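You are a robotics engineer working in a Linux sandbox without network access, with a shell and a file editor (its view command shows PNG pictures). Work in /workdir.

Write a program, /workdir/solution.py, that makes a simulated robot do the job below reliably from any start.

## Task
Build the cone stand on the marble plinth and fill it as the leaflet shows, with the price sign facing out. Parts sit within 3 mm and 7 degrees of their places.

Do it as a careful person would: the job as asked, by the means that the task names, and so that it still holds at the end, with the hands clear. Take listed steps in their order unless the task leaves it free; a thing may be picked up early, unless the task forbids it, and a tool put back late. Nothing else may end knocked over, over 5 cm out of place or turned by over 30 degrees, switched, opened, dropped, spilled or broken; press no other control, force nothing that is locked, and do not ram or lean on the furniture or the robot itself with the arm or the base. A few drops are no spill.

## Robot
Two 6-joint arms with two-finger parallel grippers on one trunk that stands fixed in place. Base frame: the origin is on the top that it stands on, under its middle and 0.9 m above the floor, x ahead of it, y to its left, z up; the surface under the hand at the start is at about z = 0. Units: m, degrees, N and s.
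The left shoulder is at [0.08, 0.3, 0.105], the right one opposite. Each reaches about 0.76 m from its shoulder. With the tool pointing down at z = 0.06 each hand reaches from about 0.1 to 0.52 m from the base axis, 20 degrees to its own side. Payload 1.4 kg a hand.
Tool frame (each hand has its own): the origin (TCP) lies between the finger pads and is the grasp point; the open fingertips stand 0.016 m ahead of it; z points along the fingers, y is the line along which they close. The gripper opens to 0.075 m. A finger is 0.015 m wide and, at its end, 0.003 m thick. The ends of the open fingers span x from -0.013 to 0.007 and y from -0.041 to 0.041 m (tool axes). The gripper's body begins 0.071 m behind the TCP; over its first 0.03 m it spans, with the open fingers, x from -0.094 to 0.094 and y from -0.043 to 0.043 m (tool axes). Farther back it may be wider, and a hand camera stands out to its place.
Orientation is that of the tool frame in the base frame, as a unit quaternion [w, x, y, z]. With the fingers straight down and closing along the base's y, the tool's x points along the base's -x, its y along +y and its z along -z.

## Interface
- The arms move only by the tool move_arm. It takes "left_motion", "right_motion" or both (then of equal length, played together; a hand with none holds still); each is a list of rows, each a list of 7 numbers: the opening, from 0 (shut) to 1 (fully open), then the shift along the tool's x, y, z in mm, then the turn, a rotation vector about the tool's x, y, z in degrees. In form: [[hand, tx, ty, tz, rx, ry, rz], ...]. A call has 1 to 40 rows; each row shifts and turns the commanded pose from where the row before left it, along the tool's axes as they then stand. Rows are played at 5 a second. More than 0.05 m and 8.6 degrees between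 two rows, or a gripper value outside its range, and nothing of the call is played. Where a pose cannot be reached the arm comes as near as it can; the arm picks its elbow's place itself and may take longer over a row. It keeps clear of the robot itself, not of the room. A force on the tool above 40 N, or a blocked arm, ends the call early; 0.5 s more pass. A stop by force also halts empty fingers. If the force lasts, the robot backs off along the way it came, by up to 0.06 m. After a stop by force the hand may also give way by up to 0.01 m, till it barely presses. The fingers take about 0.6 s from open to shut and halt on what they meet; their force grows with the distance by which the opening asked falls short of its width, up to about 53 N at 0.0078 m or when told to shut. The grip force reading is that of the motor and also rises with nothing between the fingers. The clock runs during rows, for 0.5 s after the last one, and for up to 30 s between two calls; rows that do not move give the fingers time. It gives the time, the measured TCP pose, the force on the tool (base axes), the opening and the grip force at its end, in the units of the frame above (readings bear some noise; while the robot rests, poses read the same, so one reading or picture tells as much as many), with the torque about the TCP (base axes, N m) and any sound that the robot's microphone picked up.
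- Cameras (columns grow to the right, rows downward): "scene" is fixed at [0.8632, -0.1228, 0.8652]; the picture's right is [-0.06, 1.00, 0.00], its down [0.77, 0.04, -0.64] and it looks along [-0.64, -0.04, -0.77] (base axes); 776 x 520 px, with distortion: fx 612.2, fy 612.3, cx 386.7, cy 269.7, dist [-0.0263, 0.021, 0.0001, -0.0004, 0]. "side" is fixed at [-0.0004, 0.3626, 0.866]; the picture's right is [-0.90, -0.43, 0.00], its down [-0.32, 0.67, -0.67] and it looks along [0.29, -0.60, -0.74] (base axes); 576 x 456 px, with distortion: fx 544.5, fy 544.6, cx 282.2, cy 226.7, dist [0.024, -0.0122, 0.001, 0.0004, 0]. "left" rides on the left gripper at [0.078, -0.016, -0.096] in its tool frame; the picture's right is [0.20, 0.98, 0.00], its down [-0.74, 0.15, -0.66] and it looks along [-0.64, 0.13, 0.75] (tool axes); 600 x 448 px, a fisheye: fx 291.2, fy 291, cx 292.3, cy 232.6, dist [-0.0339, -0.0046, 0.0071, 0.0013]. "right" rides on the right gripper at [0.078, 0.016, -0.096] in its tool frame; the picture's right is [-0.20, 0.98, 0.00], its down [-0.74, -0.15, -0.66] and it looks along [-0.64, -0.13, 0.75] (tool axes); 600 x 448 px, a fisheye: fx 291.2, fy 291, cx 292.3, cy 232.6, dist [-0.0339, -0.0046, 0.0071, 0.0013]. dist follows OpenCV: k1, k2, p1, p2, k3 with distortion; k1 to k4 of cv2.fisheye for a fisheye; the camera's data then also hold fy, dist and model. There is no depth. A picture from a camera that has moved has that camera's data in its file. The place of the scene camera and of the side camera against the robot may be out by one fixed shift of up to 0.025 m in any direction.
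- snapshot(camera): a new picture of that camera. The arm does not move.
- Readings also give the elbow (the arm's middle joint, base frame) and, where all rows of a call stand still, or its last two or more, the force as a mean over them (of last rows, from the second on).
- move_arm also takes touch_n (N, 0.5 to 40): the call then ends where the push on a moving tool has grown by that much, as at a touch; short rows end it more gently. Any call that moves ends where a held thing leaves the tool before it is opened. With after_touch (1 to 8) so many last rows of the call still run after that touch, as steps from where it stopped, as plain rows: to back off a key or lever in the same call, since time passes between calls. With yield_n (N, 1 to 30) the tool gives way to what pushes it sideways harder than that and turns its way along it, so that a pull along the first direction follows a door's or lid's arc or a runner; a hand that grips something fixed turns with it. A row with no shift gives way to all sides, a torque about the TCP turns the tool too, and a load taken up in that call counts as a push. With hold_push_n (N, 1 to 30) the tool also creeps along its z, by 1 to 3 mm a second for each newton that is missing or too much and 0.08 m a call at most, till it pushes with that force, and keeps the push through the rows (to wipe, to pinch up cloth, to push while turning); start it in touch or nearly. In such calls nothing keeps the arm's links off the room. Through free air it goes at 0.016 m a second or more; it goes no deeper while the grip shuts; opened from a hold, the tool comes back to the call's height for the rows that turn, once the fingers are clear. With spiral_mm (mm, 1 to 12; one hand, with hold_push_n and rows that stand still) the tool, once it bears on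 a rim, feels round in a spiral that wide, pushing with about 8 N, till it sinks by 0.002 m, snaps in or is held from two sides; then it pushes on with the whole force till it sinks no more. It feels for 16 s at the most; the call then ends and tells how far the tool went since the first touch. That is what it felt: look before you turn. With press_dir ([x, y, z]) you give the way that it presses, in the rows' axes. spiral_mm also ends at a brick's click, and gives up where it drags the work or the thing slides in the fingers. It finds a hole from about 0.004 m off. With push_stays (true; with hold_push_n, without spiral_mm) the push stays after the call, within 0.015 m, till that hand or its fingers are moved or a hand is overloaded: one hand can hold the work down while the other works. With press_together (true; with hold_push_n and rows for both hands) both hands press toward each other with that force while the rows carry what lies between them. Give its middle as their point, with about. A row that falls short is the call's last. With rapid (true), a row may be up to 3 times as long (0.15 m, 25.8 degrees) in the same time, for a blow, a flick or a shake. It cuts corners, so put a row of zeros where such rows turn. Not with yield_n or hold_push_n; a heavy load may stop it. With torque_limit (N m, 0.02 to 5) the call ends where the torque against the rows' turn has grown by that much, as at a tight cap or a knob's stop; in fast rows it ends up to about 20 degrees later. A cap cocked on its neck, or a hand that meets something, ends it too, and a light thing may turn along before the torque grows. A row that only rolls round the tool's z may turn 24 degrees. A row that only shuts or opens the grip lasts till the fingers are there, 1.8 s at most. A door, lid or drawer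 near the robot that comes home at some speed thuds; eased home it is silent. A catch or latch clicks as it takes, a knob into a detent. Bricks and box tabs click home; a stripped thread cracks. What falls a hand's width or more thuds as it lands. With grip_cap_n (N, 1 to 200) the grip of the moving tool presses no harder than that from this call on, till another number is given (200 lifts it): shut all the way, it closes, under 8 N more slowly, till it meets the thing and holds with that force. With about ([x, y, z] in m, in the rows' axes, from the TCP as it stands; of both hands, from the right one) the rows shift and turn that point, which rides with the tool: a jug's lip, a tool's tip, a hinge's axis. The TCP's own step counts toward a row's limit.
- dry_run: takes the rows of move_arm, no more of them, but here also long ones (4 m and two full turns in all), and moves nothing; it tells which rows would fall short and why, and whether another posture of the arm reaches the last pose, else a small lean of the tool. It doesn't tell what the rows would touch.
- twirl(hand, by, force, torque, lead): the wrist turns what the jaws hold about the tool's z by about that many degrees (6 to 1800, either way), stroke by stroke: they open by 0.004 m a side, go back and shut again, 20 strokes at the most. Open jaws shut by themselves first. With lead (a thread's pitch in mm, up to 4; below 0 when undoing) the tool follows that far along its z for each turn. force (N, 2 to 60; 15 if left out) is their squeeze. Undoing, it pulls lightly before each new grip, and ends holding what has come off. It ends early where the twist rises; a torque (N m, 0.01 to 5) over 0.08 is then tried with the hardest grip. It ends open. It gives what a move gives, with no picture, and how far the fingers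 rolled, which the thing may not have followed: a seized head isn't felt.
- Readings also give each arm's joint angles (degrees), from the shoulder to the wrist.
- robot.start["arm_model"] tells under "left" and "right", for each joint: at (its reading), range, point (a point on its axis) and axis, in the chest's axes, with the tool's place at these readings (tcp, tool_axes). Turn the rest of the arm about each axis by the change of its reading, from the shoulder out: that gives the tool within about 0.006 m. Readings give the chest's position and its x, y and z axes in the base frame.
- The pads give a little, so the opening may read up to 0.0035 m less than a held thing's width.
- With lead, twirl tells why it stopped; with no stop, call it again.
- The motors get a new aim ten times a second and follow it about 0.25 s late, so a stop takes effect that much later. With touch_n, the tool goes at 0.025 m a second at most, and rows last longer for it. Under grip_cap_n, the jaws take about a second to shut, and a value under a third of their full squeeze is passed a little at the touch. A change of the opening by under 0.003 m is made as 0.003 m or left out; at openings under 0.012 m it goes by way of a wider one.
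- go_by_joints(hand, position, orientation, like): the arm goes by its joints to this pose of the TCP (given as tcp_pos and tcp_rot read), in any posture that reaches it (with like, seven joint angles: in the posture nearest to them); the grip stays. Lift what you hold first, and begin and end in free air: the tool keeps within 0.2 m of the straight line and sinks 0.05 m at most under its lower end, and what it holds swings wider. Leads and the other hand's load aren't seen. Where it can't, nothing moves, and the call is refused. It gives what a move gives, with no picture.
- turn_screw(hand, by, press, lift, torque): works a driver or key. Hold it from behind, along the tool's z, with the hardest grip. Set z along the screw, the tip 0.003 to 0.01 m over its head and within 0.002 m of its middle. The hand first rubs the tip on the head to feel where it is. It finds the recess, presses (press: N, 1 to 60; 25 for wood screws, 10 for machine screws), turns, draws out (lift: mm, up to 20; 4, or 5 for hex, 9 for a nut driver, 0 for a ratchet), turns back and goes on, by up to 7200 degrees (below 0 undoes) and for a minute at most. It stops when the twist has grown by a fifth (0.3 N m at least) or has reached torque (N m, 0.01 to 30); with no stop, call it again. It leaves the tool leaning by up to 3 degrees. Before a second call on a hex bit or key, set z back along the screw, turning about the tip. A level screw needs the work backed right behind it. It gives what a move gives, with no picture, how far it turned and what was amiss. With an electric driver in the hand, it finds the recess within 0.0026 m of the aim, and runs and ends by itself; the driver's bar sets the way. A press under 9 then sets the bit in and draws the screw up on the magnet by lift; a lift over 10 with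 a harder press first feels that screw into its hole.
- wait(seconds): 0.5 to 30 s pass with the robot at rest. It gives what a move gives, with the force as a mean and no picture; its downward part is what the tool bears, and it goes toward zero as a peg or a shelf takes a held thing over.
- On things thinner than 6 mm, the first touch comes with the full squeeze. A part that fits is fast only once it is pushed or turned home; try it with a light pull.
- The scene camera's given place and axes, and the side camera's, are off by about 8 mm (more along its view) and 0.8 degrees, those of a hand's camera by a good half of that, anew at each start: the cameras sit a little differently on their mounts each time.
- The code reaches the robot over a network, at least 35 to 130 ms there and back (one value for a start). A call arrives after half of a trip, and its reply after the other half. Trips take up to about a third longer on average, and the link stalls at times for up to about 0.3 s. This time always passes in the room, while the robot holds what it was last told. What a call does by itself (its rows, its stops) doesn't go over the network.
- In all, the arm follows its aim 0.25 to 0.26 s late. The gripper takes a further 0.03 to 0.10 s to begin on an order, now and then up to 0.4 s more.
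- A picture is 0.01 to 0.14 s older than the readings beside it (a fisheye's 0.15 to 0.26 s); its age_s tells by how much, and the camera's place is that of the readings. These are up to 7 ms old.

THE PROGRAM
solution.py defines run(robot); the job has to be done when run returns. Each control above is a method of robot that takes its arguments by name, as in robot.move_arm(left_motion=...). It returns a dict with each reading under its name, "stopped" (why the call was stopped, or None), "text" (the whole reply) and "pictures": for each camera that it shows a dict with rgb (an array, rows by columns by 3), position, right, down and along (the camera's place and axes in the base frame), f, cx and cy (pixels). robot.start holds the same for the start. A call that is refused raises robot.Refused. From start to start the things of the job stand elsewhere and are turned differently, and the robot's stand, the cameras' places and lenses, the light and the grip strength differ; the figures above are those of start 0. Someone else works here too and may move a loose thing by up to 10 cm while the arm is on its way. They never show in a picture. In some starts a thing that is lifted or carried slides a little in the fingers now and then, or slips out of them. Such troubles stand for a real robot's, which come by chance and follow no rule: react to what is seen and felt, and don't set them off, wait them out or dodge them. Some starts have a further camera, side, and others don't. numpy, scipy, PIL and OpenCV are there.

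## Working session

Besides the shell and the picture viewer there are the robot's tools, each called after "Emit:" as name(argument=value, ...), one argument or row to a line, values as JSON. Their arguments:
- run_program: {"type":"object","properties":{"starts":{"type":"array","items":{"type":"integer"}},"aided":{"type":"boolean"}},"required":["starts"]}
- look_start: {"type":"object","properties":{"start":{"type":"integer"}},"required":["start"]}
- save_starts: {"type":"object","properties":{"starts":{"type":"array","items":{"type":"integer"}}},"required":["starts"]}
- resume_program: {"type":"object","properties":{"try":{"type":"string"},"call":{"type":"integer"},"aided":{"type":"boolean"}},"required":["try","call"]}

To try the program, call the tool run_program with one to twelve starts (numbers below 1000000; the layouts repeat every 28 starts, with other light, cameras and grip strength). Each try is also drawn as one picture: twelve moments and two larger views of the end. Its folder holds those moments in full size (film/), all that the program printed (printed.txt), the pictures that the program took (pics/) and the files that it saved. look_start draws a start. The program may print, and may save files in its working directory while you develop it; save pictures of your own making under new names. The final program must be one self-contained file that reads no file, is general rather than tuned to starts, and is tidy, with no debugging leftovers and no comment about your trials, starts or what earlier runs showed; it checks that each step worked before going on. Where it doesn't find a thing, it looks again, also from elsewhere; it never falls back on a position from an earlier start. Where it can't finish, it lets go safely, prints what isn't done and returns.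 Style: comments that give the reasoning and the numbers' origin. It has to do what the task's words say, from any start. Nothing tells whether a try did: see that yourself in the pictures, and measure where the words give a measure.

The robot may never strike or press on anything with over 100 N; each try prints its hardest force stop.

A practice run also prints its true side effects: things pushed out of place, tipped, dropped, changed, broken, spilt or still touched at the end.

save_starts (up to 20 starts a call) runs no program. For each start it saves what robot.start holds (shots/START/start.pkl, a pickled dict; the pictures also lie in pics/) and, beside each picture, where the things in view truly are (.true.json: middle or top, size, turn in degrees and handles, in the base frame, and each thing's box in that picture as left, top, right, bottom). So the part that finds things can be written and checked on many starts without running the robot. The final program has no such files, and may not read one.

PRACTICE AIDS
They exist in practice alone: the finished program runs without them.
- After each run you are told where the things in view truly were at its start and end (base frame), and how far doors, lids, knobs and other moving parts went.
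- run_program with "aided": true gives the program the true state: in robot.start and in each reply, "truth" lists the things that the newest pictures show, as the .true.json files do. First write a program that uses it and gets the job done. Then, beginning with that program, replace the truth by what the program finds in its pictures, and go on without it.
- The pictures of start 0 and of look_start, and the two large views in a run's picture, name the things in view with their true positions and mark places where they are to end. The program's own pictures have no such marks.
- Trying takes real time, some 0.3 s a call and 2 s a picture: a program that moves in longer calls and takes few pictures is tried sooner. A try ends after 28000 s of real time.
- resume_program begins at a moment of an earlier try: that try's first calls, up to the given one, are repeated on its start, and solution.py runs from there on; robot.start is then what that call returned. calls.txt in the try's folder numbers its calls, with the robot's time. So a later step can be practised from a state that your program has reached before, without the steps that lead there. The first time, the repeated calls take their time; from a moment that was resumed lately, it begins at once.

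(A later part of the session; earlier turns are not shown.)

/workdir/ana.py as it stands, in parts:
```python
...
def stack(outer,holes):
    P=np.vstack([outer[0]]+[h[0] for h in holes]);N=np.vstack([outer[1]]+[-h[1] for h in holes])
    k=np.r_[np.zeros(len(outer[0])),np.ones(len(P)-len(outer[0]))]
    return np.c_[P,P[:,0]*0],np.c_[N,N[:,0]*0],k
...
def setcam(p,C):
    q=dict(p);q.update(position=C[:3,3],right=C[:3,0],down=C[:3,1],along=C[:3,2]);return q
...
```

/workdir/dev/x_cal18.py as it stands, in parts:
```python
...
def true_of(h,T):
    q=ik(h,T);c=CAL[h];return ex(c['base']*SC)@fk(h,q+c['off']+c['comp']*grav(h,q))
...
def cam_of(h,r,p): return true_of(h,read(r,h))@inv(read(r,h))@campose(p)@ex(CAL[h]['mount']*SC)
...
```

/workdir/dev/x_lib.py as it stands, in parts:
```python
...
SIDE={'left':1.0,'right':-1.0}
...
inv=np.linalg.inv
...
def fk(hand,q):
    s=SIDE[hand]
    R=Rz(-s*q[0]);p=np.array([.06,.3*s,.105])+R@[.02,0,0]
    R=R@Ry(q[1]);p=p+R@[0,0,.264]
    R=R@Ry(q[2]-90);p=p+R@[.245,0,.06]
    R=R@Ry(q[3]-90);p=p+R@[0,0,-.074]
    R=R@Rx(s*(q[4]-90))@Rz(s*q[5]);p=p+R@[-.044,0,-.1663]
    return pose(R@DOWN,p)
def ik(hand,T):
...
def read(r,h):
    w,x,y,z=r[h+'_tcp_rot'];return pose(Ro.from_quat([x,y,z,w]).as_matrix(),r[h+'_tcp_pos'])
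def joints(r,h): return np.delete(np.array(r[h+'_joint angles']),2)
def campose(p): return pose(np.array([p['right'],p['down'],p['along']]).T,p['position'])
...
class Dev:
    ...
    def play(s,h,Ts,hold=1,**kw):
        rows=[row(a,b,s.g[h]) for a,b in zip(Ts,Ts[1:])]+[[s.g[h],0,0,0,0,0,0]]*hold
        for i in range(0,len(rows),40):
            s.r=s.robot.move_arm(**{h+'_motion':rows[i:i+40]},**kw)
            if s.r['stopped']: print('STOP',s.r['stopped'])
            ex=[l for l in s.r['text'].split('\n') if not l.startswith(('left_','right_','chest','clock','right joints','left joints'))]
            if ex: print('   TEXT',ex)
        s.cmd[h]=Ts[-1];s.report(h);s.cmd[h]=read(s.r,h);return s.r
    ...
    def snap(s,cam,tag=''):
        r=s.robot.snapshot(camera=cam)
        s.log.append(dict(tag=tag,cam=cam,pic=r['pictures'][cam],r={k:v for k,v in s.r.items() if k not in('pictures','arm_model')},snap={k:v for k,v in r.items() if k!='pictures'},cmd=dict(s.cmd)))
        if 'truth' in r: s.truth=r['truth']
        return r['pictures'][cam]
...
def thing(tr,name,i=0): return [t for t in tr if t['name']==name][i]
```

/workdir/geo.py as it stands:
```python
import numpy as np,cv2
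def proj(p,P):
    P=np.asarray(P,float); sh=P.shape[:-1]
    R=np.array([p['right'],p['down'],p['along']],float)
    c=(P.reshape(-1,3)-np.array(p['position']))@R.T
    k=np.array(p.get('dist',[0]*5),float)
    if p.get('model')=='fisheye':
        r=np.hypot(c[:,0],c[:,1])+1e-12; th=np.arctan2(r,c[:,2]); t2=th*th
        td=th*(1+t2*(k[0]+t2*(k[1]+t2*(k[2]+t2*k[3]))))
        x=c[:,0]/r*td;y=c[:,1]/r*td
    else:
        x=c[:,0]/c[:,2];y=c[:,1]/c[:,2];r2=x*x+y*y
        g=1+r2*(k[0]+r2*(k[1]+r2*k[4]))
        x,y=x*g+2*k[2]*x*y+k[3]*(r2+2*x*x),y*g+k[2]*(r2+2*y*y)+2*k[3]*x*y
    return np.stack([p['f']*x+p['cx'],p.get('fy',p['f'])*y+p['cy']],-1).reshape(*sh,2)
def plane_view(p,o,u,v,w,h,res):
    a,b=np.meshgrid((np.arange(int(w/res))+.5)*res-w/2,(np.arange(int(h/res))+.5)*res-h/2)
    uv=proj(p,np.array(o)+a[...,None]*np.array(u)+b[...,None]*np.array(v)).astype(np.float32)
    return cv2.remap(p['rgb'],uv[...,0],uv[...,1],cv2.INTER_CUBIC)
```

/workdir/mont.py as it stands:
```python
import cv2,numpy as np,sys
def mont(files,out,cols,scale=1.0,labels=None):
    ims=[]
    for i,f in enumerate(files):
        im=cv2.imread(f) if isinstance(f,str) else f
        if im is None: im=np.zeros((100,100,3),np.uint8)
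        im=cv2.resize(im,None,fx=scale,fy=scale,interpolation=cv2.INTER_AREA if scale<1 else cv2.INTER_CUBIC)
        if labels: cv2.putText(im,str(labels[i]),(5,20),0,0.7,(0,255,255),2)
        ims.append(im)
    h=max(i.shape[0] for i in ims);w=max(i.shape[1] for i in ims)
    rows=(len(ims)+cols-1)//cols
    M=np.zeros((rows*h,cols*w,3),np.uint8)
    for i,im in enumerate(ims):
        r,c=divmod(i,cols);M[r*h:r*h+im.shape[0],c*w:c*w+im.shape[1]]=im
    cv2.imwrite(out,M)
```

```bash
cd /workdir && python -c "
import pickle,numpy as np
import sys;sys.path.insert(0,'dev')
from x_lib import *
for run in ('004_start0','005_start18','006_start18'):
  L=pickle.load(open(f'runs/{run}/log.pkl','rb'))
  for h in SIDE:
    E=[e for e in L if e['cam']==h]
    A=np.vstack([np.c_[read(e['r'],h)[:3,:3],np.eye(3)] for e in E]);b=np.concatenate([(e['pic']['position']-read(e['r'],h)[:3,3])*1000 for e in E])
    x=np.linalg.lstsq(A,b,rcond=None)[0];print(run,h,x,(A@x-b).reshape(-1,3).std(0))
    d=np.array([(fk(h,joints(e['r'],h))[:3,3]-read(e['r'],h)[:3,3])*1000 for e in E]);print('   fk-read',d.mean(0),d.std(0))
    d=np.array([((fk(h,joints(e['r'],h))@[.0782,-.0163*SIDE[h],-.0964,1])[:3]-e['pic']['position'])*1000 for e in E]);print('   fkcam-cam',d.mean(0),d.std(0))
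    d=np.array([ik(h,read(e['r'],h))-joints(e['r'],h) for e in E]);print('   ik-q',d.mean(0),d.std(0))
"
```

```text
004_start0 left [ 78.2031 -16.0971 -96.9573  -1.1468   0.2941  -0.8516] [0.2185 0.0777 0.1518]
   fk-read [ 0.1054  0.0733 -0.0851] [0.2411 0.1777 0.3603]
   fkcam-cam [ 1.2175 -0.4931  0.2865] [0.1523 0.2747 0.2727]
   ik-q [ 0.0103  0.0206 -0.0526  0.0539 -0.0339 -0.0063] [0.0247 0.0693 0.0942 0.0805 0.0323 0.058 ]
004_start0 right [ 78.2931  16.2176 -96.4218   0.2541   0.0346   0.144 ] [0.1757 0.224  0.2033]
   fk-read [-0.0066 -0.0426 -0.0876] [0.17  0.182 0.283]
   fkcam-cam [-0.2102 -0.0982 -0.2703] [0.1098 0.289  0.1612]
   ik-q [ 0.0007  0.0139 -0.0374  0.0533  0.0113 -0.0012] [0.0571 0.042  0.0554 0.0849 0.0707 0.0659]
005_start18 left [ 77.3524 -16.0825 -95.3145  -0.9042  -1.2187  -0.3451] [0.2197 0.2564 0.1576]
   fk-read [ 0.0315 -0.0553  0.0359] [0.1554 0.1697 0.254 ]
   fkcam-cam [0.8608 1.7856 1.1752] [0.4741 0.6846 0.5999]
   ik-q [ 0.001   0.0064 -0.0114  0.033   0.0112 -0.0107] [0.0334 0.0597 0.0638 0.075  0.0481 0.0642]
005_start18 right [ 78.1629  16.2169 -96.2663  -0.16     0.3801   0.295 ] [0.2663 0.2036 0.1793]
   fk-read [-0.0058 -0.0741 -0.1171] [0.2231 0.1763 0.2141]
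   fkcam-cam [ 0.1961 -0.3799 -0.2589] [0.2521 0.1776 0.2062]
   ik-q [ 0.0127 -0.0146 -0.0153 -0.0024  0.0067  0.0079] [0.042  0.0652 0.0753 0.0702 0.0515 0.0742]
006_start18 left [ 77.3215 -16.0506 -95.4893  -0.9687  -1.3086  -0.4979] [0.1423 0.1538 0.1948]
   fk-read [-0.0531  0.0061 -0.0311] [0.2003 0.2116 0.3129]
   fkcam-cam [0.4629 1.6521 1.0941] [0.4727 0.8142 0.4357]
   ik-q [-0.0008  0.0241 -0.0365  0.0252  0.005  -0.0059] [0.0332 0.0482 0.0636 0.083  0.0646 0.0544]
006_start18 right [ 78.3598  15.9999 -96.1752   0.0256   0.4217   0.4552] [0.1953 0.22   0.1645]
   fk-read [ 0.0647 -0.037  -0.011 ] [0.1357 0.2274 0.1833]
   fkcam-cam [ 0.1506 -0.2978 -0.1888] [0.2858 0.2426 0.221 ]
   ik-q [ 0.0058 -0.0048  0.0053  0.0015  0.0054  0.0015] [0.0486 0.0655 0.0539 0.0751 0.0591 0.0521]
```

```bash
mkdir -p /workdir/src && cd /workdir/src && cat > p1_maths.py <<'EOF'
"""Build the cone stand on the marble plinth and fill it as the leaflet shows.

The leaflet's steps: two uprights into the plinth's end slots, the shelf onto their tabs, the
red, yellow and green cone into the shelf (left to right, seen from the sign's side), and last
the price sign into its slot with the text facing out.

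The arms read their own pose wrong by several degrees, while the slots leave half a millimetre
of play. So the program fits the outlines of the known shapes to the hand cameras' pictures and
feeds them to one Kalman filter, which learns the errors of both arms together with the places
of all things. Grasps, views and paths are planned on that estimate, and every pick and every
placing is checked in new pictures.

Lengths are in mm and angles in radians; the robot's interface is converted where it is called.
"""
import itertools

import cv2
import numpy as np
from numpy.linalg import inv, norm
from scipy.spatial.transform import Rotation

DEG = np.pi / 180
X, Y, Z = np.eye(3)
EYE = np.eye(4)
RANDOM = np.random.default_rng(1)


class Trouble(Exception):
    """A step did not work; the message says what is amiss."""


# ---------------------------------------------------------------- poses
# Poses are 4 x 4 matrices. All helpers also take stacks of them.

def rotation(vector):
    vector = np.array(vector, float)
    return Rotation.from_rotvec(vector.reshape(-1, 3)).as_matrix().reshape(*vector.shape[:-1], 3, 3)


def pose(R, p):
    R, p = np.asarray(R, float), np.asarray(p, float)
    T = np.zeros(np.broadcast_shapes(R.shape[:-2], p.shape[:-1]) + (4, 4))
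    T[..., :3, :3], T[..., :3, 3], T[..., 3, 3] = R, p, 1
    return T


def shift(x, y, z):
    return pose(np.eye(3), np.stack(np.broadcast_arrays(x, y, z), -1))


def turn(axis, angle):
    return pose(rotation(np.multiply.outer(angle, axis)), np.zeros(3))


def motion(step):
    """The pose that a six-vector (shift, rotation vector) stands for."""
    step = np.asarray(step, float)
    return pose(rotation(step[..., 3:]), step[..., :3])


def step_between(A, B):
    """The six-vector that takes pose A to pose B, in A's own axes."""
    D = inv(A) @ B
    return np.r_[D[:3, 3], Rotation.from_matrix(D[:3, :3]).as_rotvec()]


def adjoint(T):
    """Converts a small step in T's own axes into the same motion in the outer axes."""
    R = T[:3, :3]
    return np.block([[R, np.cross(T[:3, 3], R.T).T], [np.zeros((3, 3)), R]])


def moved(T, points):
    return points @ np.swapaxes(T[..., :3, :3], -1, -2) + T[..., None, :3, 3]


def unit(v):
    return v / np.maximum(norm(v, axis=-1, keepdims=True), 1e-9)


def dot(a, b):
    return np.einsum('...i,...i', a, b)


def spread(shift_mm, turn_deg):
    """Standard deviations of a pose, each given for all three axes or axis by axis."""
    return np.r_[np.broadcast_to(shift_mm, 3), np.broadcast_to(turn_deg, 3) * DEG]


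def straight(A, B, step_mm=12, step_deg=4):
    """Poses on the straight way from A to B, both included."""
    step = step_between(A, B)
    count = int(max(norm(step[:3]) / step_mm, norm(step[3:]) / (step_deg * DEG))) + 1
    return A @ motion(np.linspace(0, 1, count + 1)[:, None] * step)


# ---------------------------------------------------------------- the arm's build
# Link lengths and joint ranges are those of robot.start["arm_model"], with each joint's zero
# moved so that all joints at zero make the offsets below line up with the base axes.

JOINT_AXES = np.array([Z, Y, Y, Y, X, Z])
LINKS = np.array([[0, 0, 0], [20, 0, 0], [0, 0, 264], [245, 0, 60], [0, 0, -74], [0, 0, 0]], float)
FLANGE = pose(np.diag([-1, 1, -1]), [-44, 0, -166.3])
JOINT_LOW = np.array([-148, -88, -88, -178, -88, -118]) * DEG
JOINT_HIGH = np.array([148, 118, 85, -2, 88, 118]) * DEG
SHOULDERS = {'left': shift(60, 300, 105), 'right': shift(60, -300, 105)}


def link_frames(base, q):
    """The frames of the six joints and of the tool, (..., 7, 4, 4)."""
    T, frames = base, []
    for joint, (axis, link) in enumerate(zip(JOINT_AXES, LINKS)):
        T = T @ pose(rotation(q[..., joint, None] * axis), link)
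        frames.append(T)
    return np.stack(frames + [T @ FLANGE], -3)


def joint_angles(base, tool):
    """Joint angles for tool poses, in closed form; NaN where the arm is too short.

    The last two axes meet in a point of the arm's upright plane, which gives the first joint.
    The tool's z then gives the wrist's pitch and yaw, and a triangle shoulder and elbow."""
    T = inv(base) @ tool @ inv(FLANGE)
    x, y, z = np.moveaxis(T[..., :3, 3], -1, 0)
    heading = np.arctan2(y, x)
    R = rotation(-heading[..., None] * Z) @ T[..., :3, :3]
    yaw = -np.arcsin(np.clip(R[..., 1, 2], -1, 1))
    pitch = np.arctan2(R[..., 0, 2], R[..., 2, 2])
    roll = np.arctan2(R[..., 1, 0], R[..., 1, 1])
    out = np.hypot(x, y) - LINKS[1, 0] - LINKS[4, 2] * np.sin(pitch)
    up = z - LINKS[4, 2] * np.cos(pitch)
    upper, fore = norm(LINKS[2]), norm(LINKS[3])
    cosine = (out ** 2 + up ** 2 - upper ** 2 - fore ** 2) / (2 * upper * fore)
    bend = np.where(abs(cosine) <= 1, np.arccos(np.clip(cosine, -1, 1)), np.nan)
    shoulder = np.arctan2(out, up) - np.arctan2(fore * np.sin(bend), upper + fore * np.cos(bend))
    elbow = bend - np.arctan2(LINKS[3, 0], LINKS[3, 2])
    return np.stack([heading, shoulder, elbow, pitch - shoulder - elbow, yaw, roll], -1)


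def joint_room(q):
    """How far the tightest joint is from its end; a nearly straight elbow counts as an end."""
    straight_elbow = 12 * DEG - np.arctan2(LINKS[3, 0], LINKS[3, 2])
    room = np.minimum(np.minimum(q - JOINT_LOW, JOINT_HIGH - q).min(-1), q[..., 2] - straight_elbow)
    return np.nan_to_num(room, nan=-1)


def weight_torques(frames):
    """Torque (N m) of the arm's own weight about each joint; the masses (kg) are rough guesses
    that only set the shape of the sag, whose size the filter learns."""
    p = frames[:, :3, 3] / 1000
    axes = np.einsum('jab,jb->ja', frames[:6, :3, :3], JOINT_AXES)
    masses = [(1, 1.2, (p[1] + p[2]) / 2), (2, 1.0, (p[2] + p[3]) / 2), (3, 0.4, p[4]),
              (5, 0.9, p[5] - 0.06 * axes[5])]
    torques = np.zeros(6)
    for last, mass, centre in masses:
        torques[:last + 1] += dot(np.cross(centre - p[:last + 1], -9.8 * mass * Z), axes[:last + 1])
    return torques


# The robot's bulk as balls (x, y, z, radius), for clearance and for what hides what. The sizes
# are those of the task's description, filled in from pictures of one hand taken by the other.
GAP_OPEN = 75.0
FINGER_SECTIONS = [(13.5, -2, 3), (8, -7, 3.5), (2, -12, 4), (-5, -18, 5), (-13, -26, 6.5),
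                   (-22, -35, 9.5), (-33, -47, 14), (-45, -66, 19), (-58, -92, 23)]  # z, back, thick
FINGER = np.array([(x, thick / 2, z, thick / 2 + 0.3) for z, back, thick in FINGER_SECTIONS
                   for x in np.linspace(back + thick / 2, 8 - thick / 2,
                                        int((8 - back) / max(6, 1.2 * thick)) + 1)])
PALM = np.array([(x, y, -76, 20) for x in (-74, -52, -30, -9) for y in (-25, 0, 25)]
                + [(-44, 0, z, 33) for z in (-105, -135, -165)]
                + [(x, 0, -118, 12) for x in (0, 20, 40, 60)] + [(90, 0, -113, 24)], float)
ARM_BALLS = ([(0, (0, 0, z), 42) for z in (-70, -30)]
             + [(1, (0, 0, z), 40) for z in np.linspace(0, 264, 7)]
             + [(2, (x, 0, 60), 36) for x in np.linspace(10, 245, 7)]
             + [(3, (0, 0, -40), 38), (3, (40, 0, -74), 36)])  # frame, centre, radius


def hand_balls(side, gap):
    """The balls of a hand in its tool frame; the fingers come first."""
    finger = FINGER + [0, gap / 2, 0, 0]
    palm = PALM.copy()
    palm[:, 1] += (-16 if side == 'left' else 16) * np.clip((palm[:, 0] + 9) / 99, 0, 1)
    return np.vstack([finger, finger * [1, -1, 1, 1], palm])


def arm_balls(frames):
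    index, centres, radii = (np.array(column) for column in zip(*ARM_BALLS))
    at = moved(frames[..., index, :, :], centres[:, None, :].astype(float))[..., 0, :]
    return np.concatenate([at, np.broadcast_to(radii[:, None], at.shape[:-1] + (1,))], -1)


def moved_balls(T, balls):
    at = moved(T, balls[:, :3])
    return np.concatenate([at, np.broadcast_to(balls[:, 3:], at.shape[:-1] + (1,))], -1)

EOF
cd /workdir && cat > t1.py <<'EOF'
exec(open('src/p1_maths.py').read())
import sys,pickle;sys.path.insert(0,'dev')
import x_lib as xl
for h in SHOULDERS:
    s=xl.SIDE[h]
    for i in range(3):
        q=RANDOM.uniform([-60,0,60,30,40,-100],[60,50,130,80,140,100]);T=xl.fk(h,q);T[:3,3]*=1000
        a=joint_angles(SHOULDERS[h],T);print((a/DEG-[-s*q[0],q[1],q[2]-90,q[3]-90-0,s*(q[4]-90),s*q[5]]).round(3),abs(link_frames(SHOULDERS[h],a)[6]-T).max())
print(len(FINGER),len(hand_balls('left',10)))
import ana
from geo import proj
from mont import mont
L=pickle.load(open('runs/006_start18/log.pkl','rb'))
ims=[]
def draw(p,B,sc=2):
    im=cv2.resize((255*(p['rgb'][...,::-1]/255.)**.6).astype(np.uint8),None,fx=sc,fy=sc,interpolation=cv2.INTER_CUBIC)
    uv=proj(p,B[:,:3]/1000)
    for u,b in zip(uv,B):
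        cv2.circle(im,tuple(((u+.5)*sc).astype(int).tolist()),int(sc*p['f']*b[3]/norm(b[:3]-p['position']*1000)),(0,255,0),1)
    return im
for i in (33,34,35,22,26):
    e=L[i];p=ana.setcam(e['pic'],ana.cam_of(e['cam'],e['r'],e['pic']))
    T=ana.true_of('right',xl.read(e['r'],'right'));T[:3,3]*=1000
    F=link_frames(SHOULDERS['right'],joint_angles(SHOULDERS['right'],T))
    ims.append(draw(p,np.vstack([moved_balls(T,hand_balls('right',e['r']['right_finger_gap']*1000)),arm_balls(F)]) if i>30 else moved_balls(T,hand_balls('right',e['r']['right_finger_gap']*1000)[:-8]),1.5 ))
d=pickle.load(open('shots/18/start.pkl','rb'));B=[]
for h in SHOULDERS:
    T=ana.true_of(h,xl.read(d,h));T[:3,3]*=1000;F=link_frames(SHOULDERS[h],joint_angles(SHOULDERS[h],T));B+=[moved_balls(T,hand_balls(h,75)),arm_balls(F)]
ims.append(draw(d['pictures']['scene'],np.vstack(B),1.16))
mont(ims,'v/m.png',2,1)
EOF
python t1.py
```

```text
[ 0.  0. -0.  0. -0. -0.] 1.1368683772161603e-13
[-0. -0.  0.  0. -0.  0.] 1.2789769243681803e-13
[ 0. -0.  0.  0.  0. -0.] 2.842170943040401e-14
[ 0.  0. -0.  0.  0.  0.] 2.1316282072803006e-14
[-0. -0.  0.  0. -0.  0.] 4.263256414560601e-14
[-0. -0.  0. -0.  0.  0.] 1.1368683772161603e-13
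35 90
```

View /workdir/v/m.png

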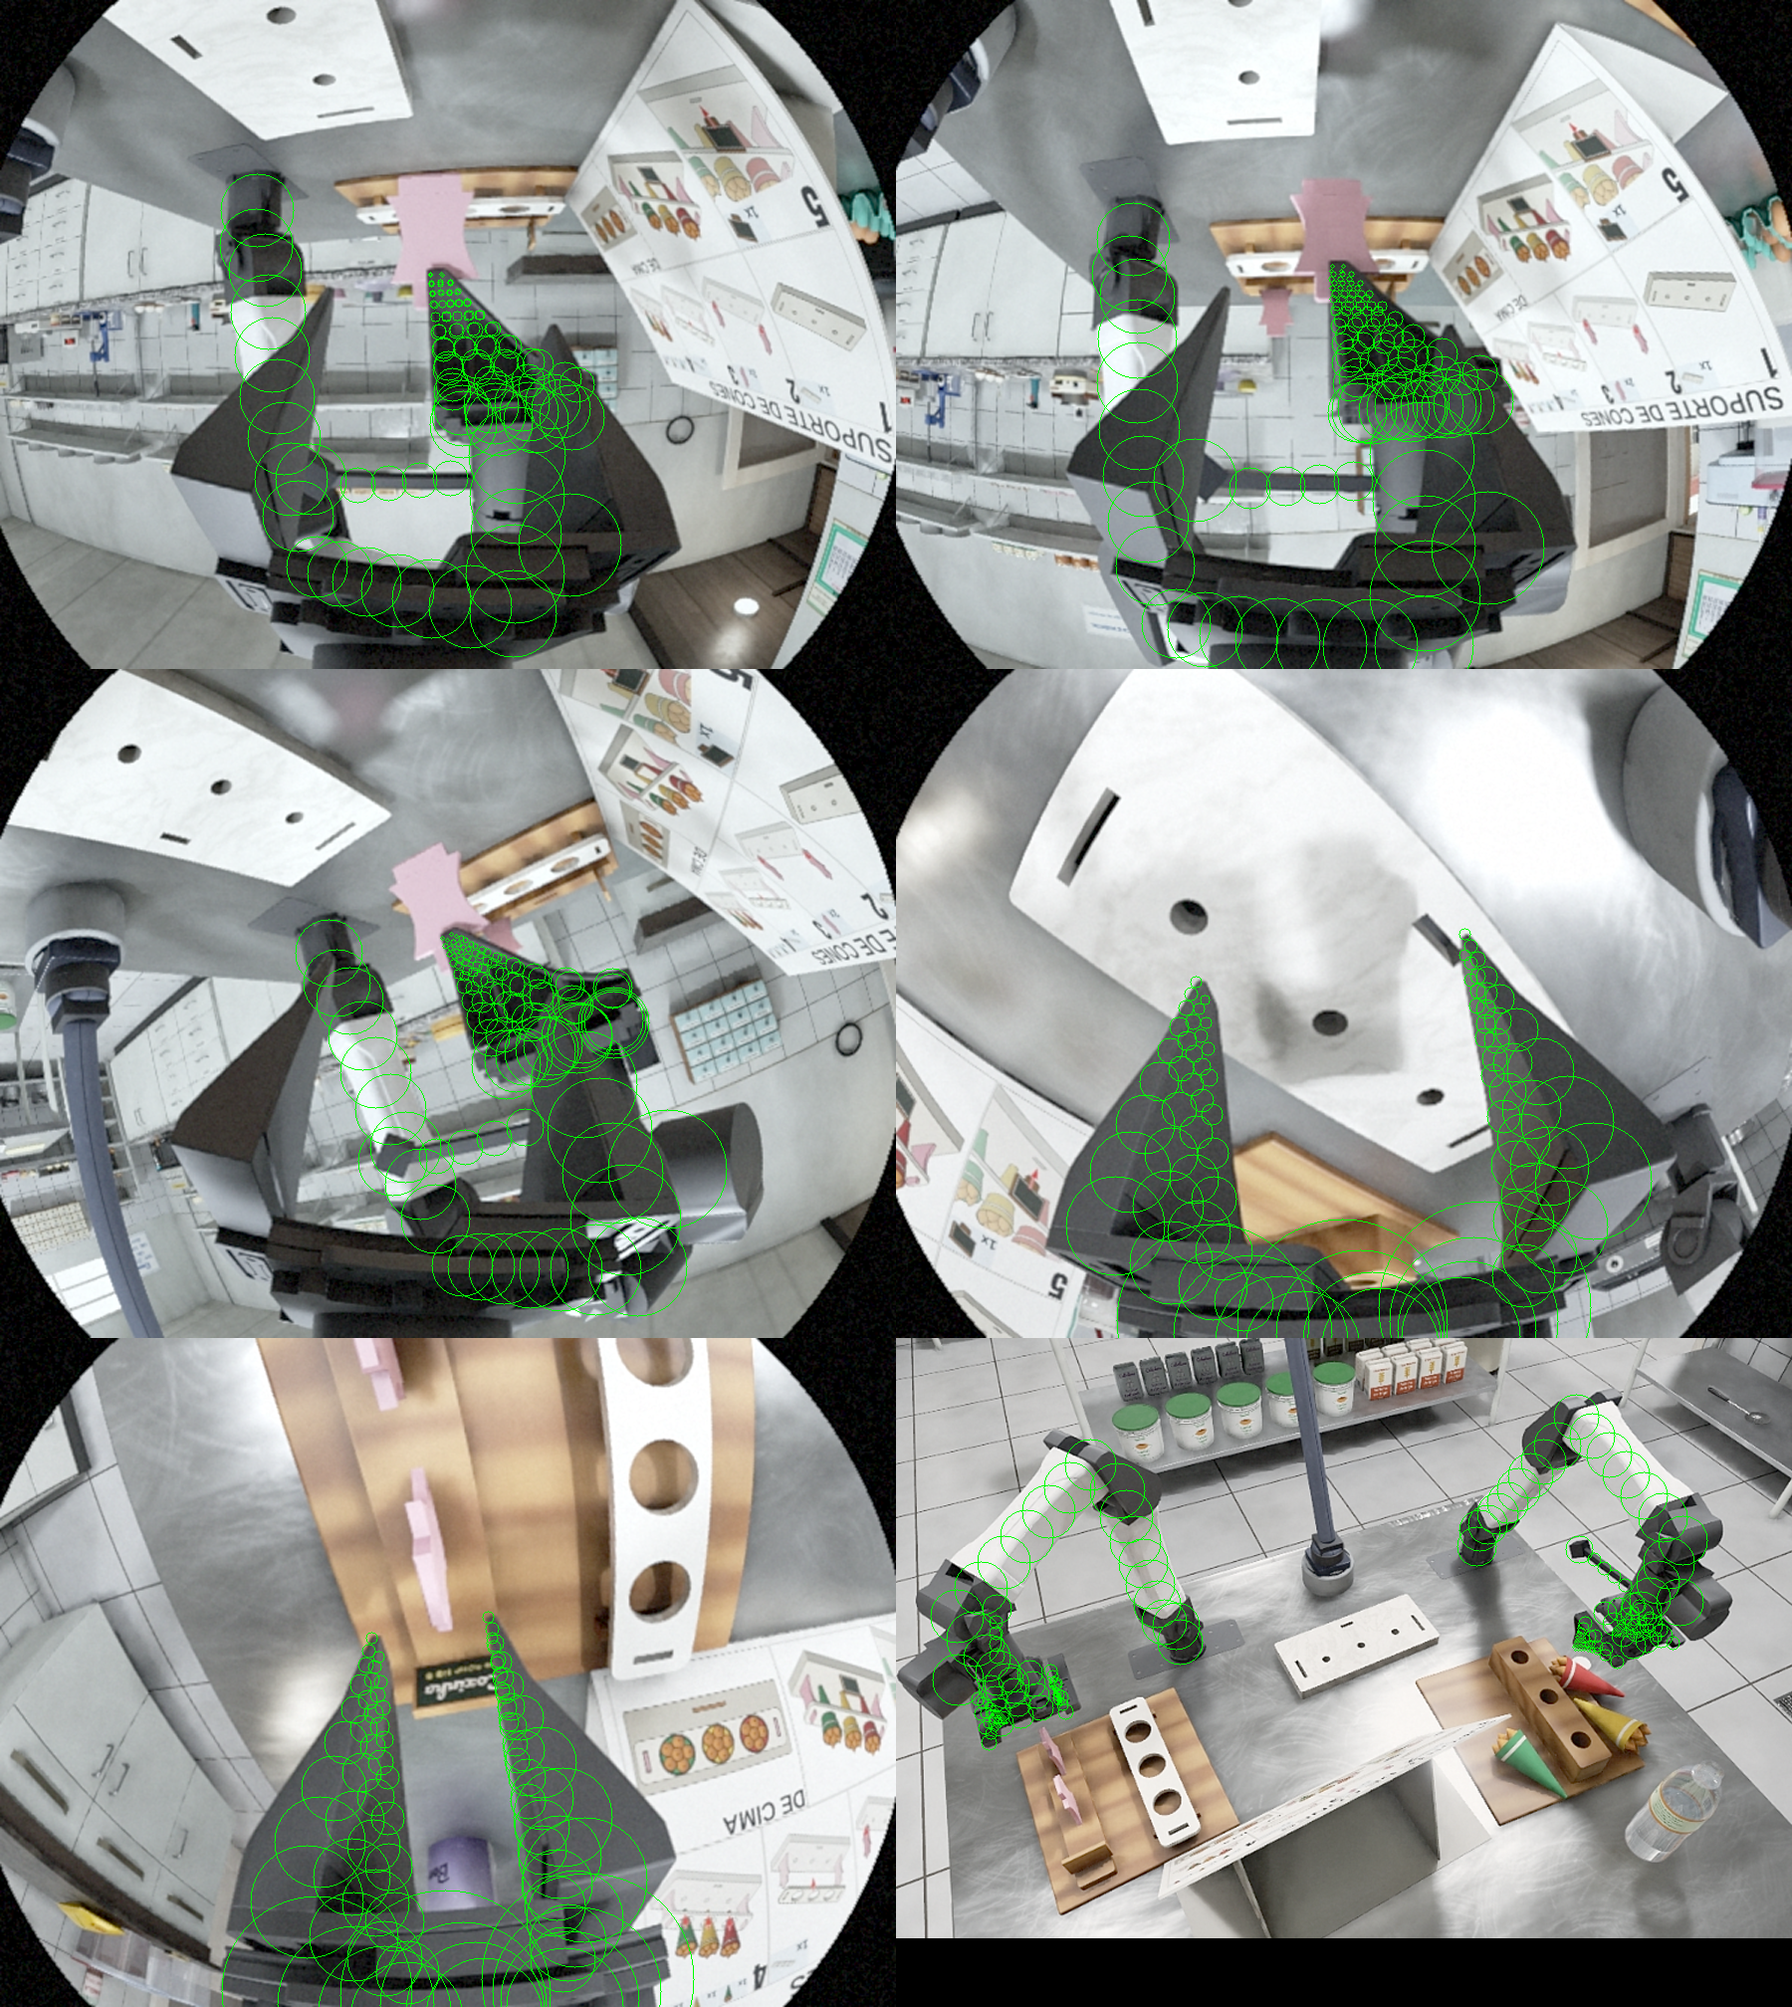

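```bash
cd /workdir/src && python - <<'EOF'
s=open('p1_maths.py').read()
s=s.replace("""                                        int((8 - back) / max(6, 1.2 * thick)) + 1)])
""","""                                        int((8 - back) / max(6, 1.2 * thick)) + 1)]
                  + [(4, thick - 4, z, 4.5) for z, back, thick in FINGER_SECTIONS[-4:]])
""")
s=s.replace("(3, (40, 0, -74), 36)])","(3, (30, 0, -74), 38), (3, (65, 0, -74), 38)])")
open('p1_maths.py','w').write(s)
EOF
cat > p2_shapes.py <<'EOF'

# ---------------------------------------------------------------- the things' shapes
# All measures were fitted to pictures of the parts from many sides.

WHITE, DARK, WOOD, PINK, RED, YELLOW, GREEN = range(7)
ON_EDGE = turn(X, 90 * DEG)  # stands an outline up: its second axis becomes z


class Solid:
    """An outline with holes and its distance field. It is extruded to its thickness, or,
    without one, turned about its second axis."""

    def __init__(self, rings, thickness=None, frame=EYE):
        self.rings = [np.array(ring, float) for ring in rings]
        self.thickness, self.frame = thickness, frame
        low, high = self.rings[0].min(0), self.rings[0].max(0)
        half = thickness / 2 if thickness else high[0]
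        self.low, self.high = np.r_[low, -half], np.r_[high, half]
        self.pixel, self.corner = max(0.25, (high - low).max() / 600), low - 12
        mask = np.zeros(((high - low + 24) / self.pixel).astype(int)[::-1], np.uint8)
        cv2.fillPoly(mask, [np.rint((ring - self.corner) / self.pixel * 16).astype(np.int32)
                            for ring in self.rings], 1, shift=4)
        self.field = self.pixel * (cv2.distanceTransform(1 - mask, cv2.DIST_L2, 5)
                                   - cv2.distanceTransform(mask, cv2.DIST_L2, 5))

    def box_distance(self, points):
        beyond = np.maximum(self.low - points, points - self.high)
        return norm(np.maximum(beyond, 0), axis=-1) + np.minimum(beyond.max(-1), 0)

    def distance(self, points):
        """Signed distance of points given in the solid's own frame."""
        u, v, w = np.moveaxis(points, -1, 0)
        if not self.thickness:
            u = np.hypot(u, w)
        rows, columns = self.field.shape
        flat = self.field[np.clip((v - self.corner[1]) / self.pixel + 0.5, 0, rows - 1).astype(int),
                          np.clip((u - self.corner[0]) / self.pixel + 0.5, 0, columns - 1).astype(int)]
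        if self.thickness:
            deep = abs(w) - self.thickness / 2
            flat = np.where((flat > 0) & (deep > 0), np.hypot(flat, deep), np.maximum(flat, deep))
        return np.maximum(flat, self.box_distance(points))

    def blocks(self, eye, points):
        """Which of the sight lines from the eye to the points pass through the solid."""
        ray = points - eye
        ends = (np.array([self.low, self.high])[:, None] - eye) / np.where(ray == 0, 1e-9, ray)
        enter = np.maximum(ends.min(0).max(-1), 0)
        leave = np.minimum(ends.max(0).min(-1), 1 - 1.5 / norm(ray, axis=-1))
        hit = enter < leave
        along = np.linspace(enter[hit], leave[hit], 14)[1:-1, :, None]
        hit[hit] = self.distance(eye + along * ray[hit]).min(0, initial=1) < -0.5
        return hit

    def balls(self):
        """Balls that fill the solid, for its clearance while it is carried."""
        if not self.thickness:
            heights = np.linspace(self.low[1] + 2, self.high[1] - 8, 14)
            centres = np.outer(heights, Y)
            radii = np.maximum(-self.distance(centres), 2) + 1
        else:
            half = self.thickness / 2
            axes = [np.linspace(low + half, high - half, int((high - low) / (3.5 * half)) + 2)
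                    for low, high in zip(self.low[:2], self.high[:2])]
            centres = np.array(list(itertools.product(*axes, [0])))
            centres = centres[self.distance(centres) < 1]
            radii = np.full(len(centres), half)
        return np.c_[moved(self.frame, centres), radii]


def disc(radius, x=0, y=0):
    angles = np.linspace(0, 2 * np.pi, 64, endpoint=False)
    return radius * np.c_[np.cos(angles), np.sin(angles)] + [x, y]


def oblong(width, height, x=0, y=0, corner=0):
    """A rectangle, counter-clockwise, with rounded corners if a radius is given."""
    signs = np.array([(1, 1), (-1, 1), (-1, -1), (1, -1)])
    centres = signs * [width / 2 - corner, height / 2 - corner] + [x, y]
    return np.repeat(centres, 16, 0) + disc(corner) if corner else centres


def mirrored(half):
    """The whole outline of a right half that is listed from bottom to top."""
    half = np.array(half, float)
    return np.vstack([half, half[::-1] * [-1, 1]])


def block(size, centre):
    return Solid([oblong(*size[:2])], size[2], shift(*centre))


def ring_edges(ring, spacing, frame, level, face, colour, always, hole=False):
    """Samples along a ring that lies at a level of a frame, on a face that looks up or down.

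    A row holds the point, the normal of that face, the normal of the wall beside it, whether
    the edge shows whenever its face does (or only as a silhouette), and its inner colour."""
    sides = np.roll(ring, -1, 0) - ring
    lengths = norm(sides, axis=1)
    ends = np.cumsum(lengths)
    count = max(int(ends[-1] / spacing), 8)
    arcs = (np.arange(count) + 0.5) * ends[-1] / count
    side = np.searchsorted(ends, arcs)
    along = unit(sides)
    points = ring[side] + along[side] * (arcs - ends[side] + lengths[side])[:, None]
    sharp = ring[dot(along, np.roll(along, 1, 0)) < 0.85]
    keep = norm(points[:, None] - sharp, axis=2).min(1, initial=9) > 1.2  # corners blur
    walls = np.c_[along[side, 1], -along[side, 0], np.zeros(count)] * (-1 if hole else 1)
    return np.c_[moved(frame, np.c_[points, np.full(count, level)]),
                 np.tile(face * frame[:3, 2], (count, 1)), walls @ frame[:3, :3].T,
                 np.full(count, always), np.full(count, colour)][keep]


def solid_edges(solid, spacing, colour, rings=(0,), faces=(1, -1), always=False):
    return np.vstack([ring_edges(solid.rings[ring], spacing, solid.frame, face * solid.thickness / 2,
                                 face, colour, always, hole=ring > 0)
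                      for ring in rings for face in faces])


def corner_edges(solid, colour):
    """Samples on the short edges that run across a plate at its outer corners."""
    ring, R = solid.rings[0], solid.frame[:3, :3]
    along = unit(np.roll(ring, -1, 0) - ring)
    walls = np.c_[along[:, 1], -along[:, 0], np.zeros(len(ring))]
    before = np.roll(walls, 1, 0)
    return np.array([np.r_[moved(solid.frame, np.array([[*ring[i], level]]))[0], R @ before[i],
                           R @ unit(walls[i] - before[i] * dot(walls[i], before[i])), False, colour]
                     for i in np.flatnonzero(np.cross(before, walls)[:, 2] > 0.7)
                     for level in (-solid.thickness / 5, solid.thickness / 5)])


class Shape:
    """What is known of a kind of thing.

    rests: the poses in which it lies or stands on a surface at z = 0.
    symmetries: the turns that leave it looking the same."""

    def __init__(self, colour, solids, edges, rests=(EYE,), symmetries=(EYE,)):
        self.colour, self.solids = colour, solids
        self.edges = np.vstack(edges)
        self.colours = self.edges[:, 10].astype(int)
        self.rests, self.symmetries = np.array(rests), np.array(symmetries)
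        self.balls = solids[0].balls()

    def outline(self, eye, pick=slice(None)):
        """The edge samples as seen from an eye in the shape's frame: their points, the directions
        across them that lead away from their colour, and whether they face the eye."""
        points, face, wall, always = np.split(self.edges[pick, :10], [3, 6, 9], 1)
        ray = unit(points - eye[..., None, :])
        a, b = dot(ray, face), dot(ray, wall)
        across = unit(abs(a)[..., None] * wall - (np.sign(a) * b)[..., None] * face)
        showing = np.where(always[:, 0] > 0, a < -0.2, (a < 0) != (b < 0))
        return np.broadcast_to(points, ray.shape), across, showing


class ConeShape(Shape):
    """A paper cone with a white band and snacks on top; z runs from the tip to the rim."""
    SLOPE, TIP, RIM, TOP = 0.2215, -66.5, 51.5, 66.5  # heights from the middle of the whole
    RIM_RADIUS = 27.5

    def __init__(self, colour):
        body = Solid([mirrored([(self.radius(self.TIP), self.TIP), (self.RIM_RADIUS, self.RIM),
                                (19, self.TOP)])], frame=ON_EDGE)
        heights = np.r_[np.arange(self.TIP + 4, 33, 3.5), 45, 48]
        flanks = np.zeros((2 * len(heights), 11))
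        flanks[:, 2], flanks[:, 9], flanks[:, 10] = np.repeat(heights, 2), np.tile([1, -1], len(heights)), colour
        self.flank_count = len(flanks)
        lean = np.arctan(self.SLOPE)
        lying = shift(0, 0, self.radius(0) * np.cos(lean)) @ turn(Y, 90 * DEG - lean)
        super().__init__(colour, [body], [flanks, self.hoop(37, 1, colour), self.hoop(42, -1, colour),
                                          self.hoop(self.RIM, 1, colour)],
                         [lying, shift(0, 0, -self.TIP)], turn(Z, np.arange(0, 360, 15) * DEG))

    def radius(self, height):
        return self.RIM_RADIUS + self.SLOPE * (height - self.RIM)

    def hoop(self, height, way, colour):
        """Samples on a circle where the paper's colour ends, going up (way = 1) or down."""
        out = np.c_[disc(1)[::2], np.zeros(32)]
        return np.c_[out * self.radius(height) + height * Z, unit(out - self.SLOPE * Z),
                     way * unit(out * self.SLOPE + Z), np.ones(32), np.full(32, colour)]

    def outline(self, eye, pick=slice(None)):
        """The two flanks run where the sight lines graze the cone, so they move with the eye."""
        points, across, showing = (np.array(part) for part in super().outline(eye, pick))
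        flank = np.arange(len(self.edges))[pick] < self.flank_count
        height, side = self.edges[pick][flank][:, [2, 9]].T
        x, y, z = np.moveaxis(eye[..., None, :], -1, 0)
        cosine = self.radius(z) / np.maximum(np.hypot(x, y), 1e-6)
        angle = np.arctan2(y, x) + side * np.arccos(np.clip(cosine, -1, 1))
        out = np.stack([np.cos(angle), np.sin(angle), 0 * angle], -1)
        points[..., flank, :] = out * self.radius(height)[:, None] + np.outer(height, Z)
        across[..., flank, :] = unit(out - self.SLOPE * Z)
        showing[..., flank] = abs(cosine) < 0.9
        return points, across, showing


HALF_TURN = turn(Z, np.pi)
PLINTH_TOP = 22
SLOT_X, ROW_Y, CONE_PITCH, SIGN_Y = 115, 14, 68, -40  # the plinth's holes; the sign's side is -y
UPRIGHT_FOOT, UPRIGHT_SHOULDER = -31, 25  # heights of the upright's ledges above its middle
SIGN_FOOT = -13


def plinth_shape():
    body = Solid([oblong(270, 116, corner=4), oblong(24.8, 6.8, 0, SIGN_Y)]
                 + [oblong(6.8, 40.8, x, ROW_Y) for x in (-SLOT_X, SLOT_X)]
                 + [disc(7, x, ROW_Y) for x in (-CONE_PITCH, 0, CONE_PITCH)],
                 PLINTH_TOP, shift(0, 0, PLINTH_TOP / 2))
    return Shape(WHITE, [body], [solid_edges(body, 9, WHITE),
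                                 solid_edges(body, 4, WHITE, range(1, 7), [1], always=True)])


def upright_shape():
    along = np.linspace(-1, 1, 21)
    waist = np.c_[19.5 + 8.5 * along ** 2, np.linspace(UPRIGHT_FOOT, UPRIGHT_SHOULDER, 21)]
    body = Solid([mirrored([(20, -44), (20, UPRIGHT_FOOT), *waist, (14, UPRIGHT_SHOULDER), (14, 44)])],
                 6, ON_EDGE)
    return Shape(PINK, [body], [solid_edges(body, 2.5, PINK), corner_edges(body, PINK)],
                 [shift(0, 0, 3) @ ON_EDGE], [EYE, HALF_TURN])


def shelf_shape():
    body = Solid([oblong(260, 58, corner=8)] + [disc(20.2, x) for x in (-CONE_PITCH, 0, CONE_PITCH)]
                 + [oblong(6.8, 28.8, x) for x in (-SLOT_X, SLOT_X)], 8)
    return Shape(WHITE, [body], [solid_edges(body, 6, WHITE, range(4)),
                                 solid_edges(body, 4, WHITE, (4, 5), always=True)],
                 [shift(0, 0, 4)], [EYE, HALF_TURN, turn(X, np.pi), turn(Y, np.pi)])


def sign_shape():
    """The text is on a black panel on the face that looks along -y."""
    body = Solid([mirrored([(12, -26), (12, SIGN_FOOT), (29, SIGN_FOOT), (29, 26)])], 6, ON_EDGE)
    panel = ring_edges(oblong(55, 36, 0, 6.5), 2.5, ON_EDGE, 3, 1, DARK, True)
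    return Shape(WOOD, [body], [solid_edges(body, 2.5, WOOD), corner_edges(body, WOOD), panel],
                 [shift(0, 0, 3) @ turn(X, way * 90 * DEG) for way in (1, -1)])


BOARD_TOP, HOLDER_TOP = 10, 24


def parts_board_shape():
    """A board with a slotted holder for the uprights and the sign, and two bearers for the shelf."""
    base = block((260, 280, BOARD_TOP), (0, 0, BOARD_TOP / 2))
    return Shape(WOOD, [base, block((50, 250, 14), (70, 0, 17))]
                 + [block((70, 16, 14), (-50, y, 17)) for y in (-95, 95)], [solid_edges(base, 9, WOOD)])


def cone_board_shape():
    base, rack = block((260, 280, BOARD_TOP), (0, 0, BOARD_TOP / 2)), block((56, 250, 50), (-30, 0, 35))
    holes = [ring_edges(disc(14.5, -30, y), 4, EYE, 60, 1, DARK, True) for y in (-85, 0, 85)]
    return Shape(WOOD, [base, rack], [solid_edges(base, 9, WOOD)] + holes)


def leaflet_shape():
    """A card that leans back on a stand and faces -y."""
    card = Solid([oblong(420, 315, 0, 157.5)], 3, shift(0, -95, 1) @ turn(X, 57 * DEG))
    stand = Solid([[(-92, 0), (97, 0), (55, 225)]], 270, turn(Z, 90 * DEG) @ ON_EDGE)
    return Shape(WHITE, [card, stand], [solid_edges(card, 9, WHITE, faces=[1], always=True)])


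def cap_shape():
    body = Solid([disc(16)], 14, shift(0, 0, 7))
    return Shape(WHITE, [body], [solid_edges(body, 2.5, WHITE)])

EOF
cat > p3_belief.py <<'EOF'

# ---------------------------------------------------------------- what is believed

class Belief:
    """A Kalman filter over the arms' errors and the things' poses.

    Each member keeps its own mean, takes corrections by nudge() and tells by sensitivity() how
    the filter's variables move it (as a motion in the base axes). The covariance is kept here."""

    def __init__(self):
        self.members, self.cov = [], np.zeros((0, 0))

    def add(self, member, deviations):
        member.slot = slice(len(self.cov), len(self.cov) + len(deviations))
        self.members.append(member)
        self.cov = np.pad(self.cov, (0, len(deviations)))
        self.loosen(member, deviations)

    def loosen(self, member, deviations):
        self.cov[member.slot, member.slot] += np.diag(np.square(deviations))

    def fade(self, member, kept, deviations):
        """Keeps only a share of what is known of each variable; the rest is new doubt."""
        self.cov[member.slot] *= np.reshape(kept, (-1, 1))
        self.cov[:, member.slot] *= kept
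        self.loosen(member, np.sqrt(1 - np.square(kept)) * deviations)

    def relation(self, viewer, thing):
        """The thing's pose in the viewer's frame, and how the variables move it (in its axes)."""
        count, T = len(self.cov), thing.pose
        return inv(viewer.pose) @ T, adjoint(inv(T)) @ (thing.sensitivity(count) - viewer.sensitivity(count))

    def doubt(self, viewer, thing):
        """The same pose with its covariance."""
        T, H = self.relation(viewer, thing)
        return T, H @ self.cov @ H.T + np.diag(spread(0.02, 0.01) ** 2)

    def correct(self, viewer, thing, seen, information):
        """Takes in a measured pose. The step is repeated, as first errors are far from linear."""
        total = np.zeros(len(self.cov))
        for _ in range(3):
            T, H = self.relation(viewer, thing)
            gain = self.cov @ H.T @ inv(np.eye(6) + information @ H @ self.cov @ H.T) @ information
            step = gain @ (H @ total - step_between(seen, T)) - total
            total += step
            for member in self.members:
                member.nudge(step[member.slot])
        self.cov -= gain @ H @ self.cov
        self.cov = (self.cov + self.cov.T) / 2


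class Thing:
    """A thing with its pose in the frame of what carries it: an arm, a thing or the table."""

    def __init__(self, belief, name, shape):
        self.belief, self.name, self.shape = belief, name, shape
        self.carrier, self.local = None, None
        belief.add(self, np.zeros(6))

    @property
    def known(self):
        return self.local is not None and (not isinstance(self.carrier, Thing) or self.carrier.known)

    @property
    def pose(self):
        return self.carrier.pose @ self.local if self.carrier else self.local

    def put(self, carrier, local, deviations):
        self.carrier, self.local = carrier, local
        self.belief.fade(self, np.zeros(6), deviations)

    def nudge(self, step):
        if self.local is not None:
            self.local = self.local @ motion(step)

    def sensitivity(self, count):
        J = self.carrier.sensitivity(count) if self.carrier else np.zeros((6, count))
        J[:, self.slot] += adjoint(self.pose)
        return J


class Arm:
    """An arm as it truly stands: its joint readings plus the errors that the filter learns."""
    BASE, OFFSET, SAG, PLAY, MOUNT = (slice(i, i + 6) for i in range(0, 30, 6))
    # The task gives 2 to 6 degrees for the hand, and about 5 mm and 0.5 degrees for its camera.
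    # PLAY is backlash and all else that changes from one posture to the next.
    DEVIATIONS = np.r_[spread(4, 1.2), np.array([1, 1.5, 1.5, 2, 2, 4]) * DEG,
                       np.array([0, 0.15, 0.2, 1, 1, 0]) * DEG,
                       np.array([0.12, 0.1, 0.1, 0.15, 0.15, 0.2]) * DEG, spread((4, 4, 9), 0.4)]

    def __init__(self, belief, side, start):
        self.belief, self.side = belief, side
        self.errors = np.zeros(30)
        belief.add(self, self.DEVIATIONS)
        self.q, self.held = None, None
        self.take(start)
        shot = start['pictures'][side]
        self.mount = inv(self.read) @ pose(np.array([shot['right'], shot['down'], shot['along']]).T,
                                           np.multiply(shot['position'], 1000))
        self.camera = Camera(self, shot)

    def take(self, reply):
        """Takes over the readings of a reply."""
        w, x, y, z = reply[self.side + '_tcp_rot']
        self.read = pose(Rotation.from_quat([x, y, z, w]).as_matrix(),
                         np.multiply(reply[self.side + '_tcp_pos'], 1000))
        self.gap = 1000 * reply[self.side + '_finger_gap']
        q = joint_angles(SHOULDERS[self.side], self.read)
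        if np.isnan(q).any():  # rounding can put a stretched arm just out of its own reach
            q = np.delete(reply[self.side + '_joint angles'], 2) * DEG - np.array([0, 0, 90, 90, 90, 0]) * DEG
            q *= [-1, 1, 1, 1, 1, 1] if self.side == 'left' else [1, 1, 1, 1, -1, -1]
        if self.q is not None:
            change = np.maximum(abs(q - self.q) - 0.05 * DEG, 0)  # less is the readings' rounding
            kept = np.ones(30)
            kept[self.PLAY] = np.exp(-change / (1.5 * DEG) - norm(change) / (20 * DEG))
            self.errors *= kept
            self.belief.fade(self, kept, self.DEVIATIONS)
        self.q = q
        self.nudge(0)

    def nudge(self, step):
        self.errors += step
        self.base = SHOULDERS[self.side] @ motion(self.errors[self.BASE])
        self.frames = link_frames(self.base, self.q + self.joint_errors(self.q))
        self.pose = self.frames[6]

    def joint_errors(self, q):
        torques = weight_torques(link_frames(EYE, q))
        return self.errors[self.OFFSET] + self.errors[self.SAG] * torques + self.errors[self.PLAY]

    def sensitivity(self, count, frames=None):
        frames = self.frames if frames is None else frames
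        axes = np.einsum('jab,jb->ja', frames[:6, :3, :3], JOINT_AXES)
        joints = np.c_[np.cross(frames[:6, :3, 3], axes), axes].T
        J = np.zeros((6, count))
        J[:, self.slot] = np.c_[adjoint(self.base), joints, joints * weight_torques(frames), joints,
                                np.zeros((6, 6))]
        return J

    def posture(self, tool):
        """The true joint angles that put the tool at these poses."""
        return joint_angles(self.base, tool)

    def room(self, posture):
        """How far these postures are from the joints' ends, which hold for the readings."""
        return joint_room(posture - self.errors[self.OFFSET])

    def reading_for(self, posture):
        """What the tool's pose will read in this true posture."""
        return link_frames(SHOULDERS[self.side], posture - self.joint_errors(posture))[6]

    def balls(self):
        return np.vstack([moved_balls(self.pose, hand_balls(self.side, self.gap)), arm_balls(self.frames)])


class Camera:
    """A hand's fisheye camera (the model of cv2.fisheye)."""

    def __init__(self, arm, shot):
        self.arm = arm
        self.focal = np.array([shot['f'], shot['fy']], np.float32)
        self.centre = np.array([shot['cx'], shot['cy']], np.float32)
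        self.bend = np.array(shot['dist'], np.float32)
        self.size = np.array(shot['rgb'].shape[1::-1])

    @property
    def mount(self):
        return self.arm.mount @ motion(self.arm.errors[Arm.MOUNT])

    @property
    def pose(self):
        return self.arm.pose @ self.mount

    def sensitivity(self, count, frames=None):
        frames = self.arm.frames if frames is None else frames
        J = self.arm.sensitivity(count, frames)
        J[:, self.arm.slot][:, Arm.MOUNT] = adjoint(frames[6] @ self.mount)
        return J

    def project(self, points):
        points = np.asarray(points, np.float32)
        off_axis = np.hypot(points[..., 0], points[..., 1]) + 1e-9
        angle = np.arctan2(off_axis, points[..., 2])
        square, k = np.minimum(angle * angle, 2), self.bend
        scale = angle * (1 + square * (k[0] + square * (k[1] + square * (k[2] + square * k[3])))) / off_axis
        return points[..., :2] * scale[..., None] * self.focal + self.centre

    def rays(self, pixels):
        flat = (pixels - self.centre) / self.focal
        angles = np.linspace(0, 1.4, 200)
        radii = (self.project(np.c_[np.sin(angles), 0 * angles, np.cos(angles)])[:, 0]
                 - self.centre[0]) / self.focal[0]
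        angle = np.interp(norm(flat, axis=-1), radii, angles)
        return np.c_[unit(flat) * np.sin(angle)[:, None], np.cos(angle)]

    def covers(self, pixels):
        """Which pixels lie well inside the picture; its corners are black from 305 px out."""
        u, v = pixels[..., 0], pixels[..., 1]
        return ((u > 3) & (v > 3) & (u < self.size[0] - 4) & (v < self.size[1] - 4)
                & ((u - self.centre[0]) ** 2 + (v - self.centre[1]) ** 2 < 298 ** 2))

EOF
cd /workdir && python -c "
import pickle,numpy as np,cv2
ims=[pickle.load(open(f'shots/{s}/start.pkl','rb'))['pictures']['left']['rgb'] for s in range(40)]
m=np.max([i.max(2) for i in ims],0);v,u=np.mgrid[:448,:600];r=np.hypot(u-292.3,v-232.6)
for a in range(296,330,2): k=(r>=a)&(r<a+2);print(a,np.percentile(m[k],[5,50]),end='; ')
"
```

```text
296 [148. 235.]; 298 [150. 234.]; 300 [153. 233.]; 302 [156. 232.]; 304 [156.1 232. ]; 306 [158. 233.]; 308 [159. 233.]; 310 [165. 234.]; 312 [167. 235.]; 314 [116.3 206. ]; 316 [ 5. 44.]; 318 [2. 4.]; 320 [2. 4.]; 322 [2.8 4. ]; 324 [3. 4.]; 326 [2. 4.]; 328 [2. 4.]; 
```

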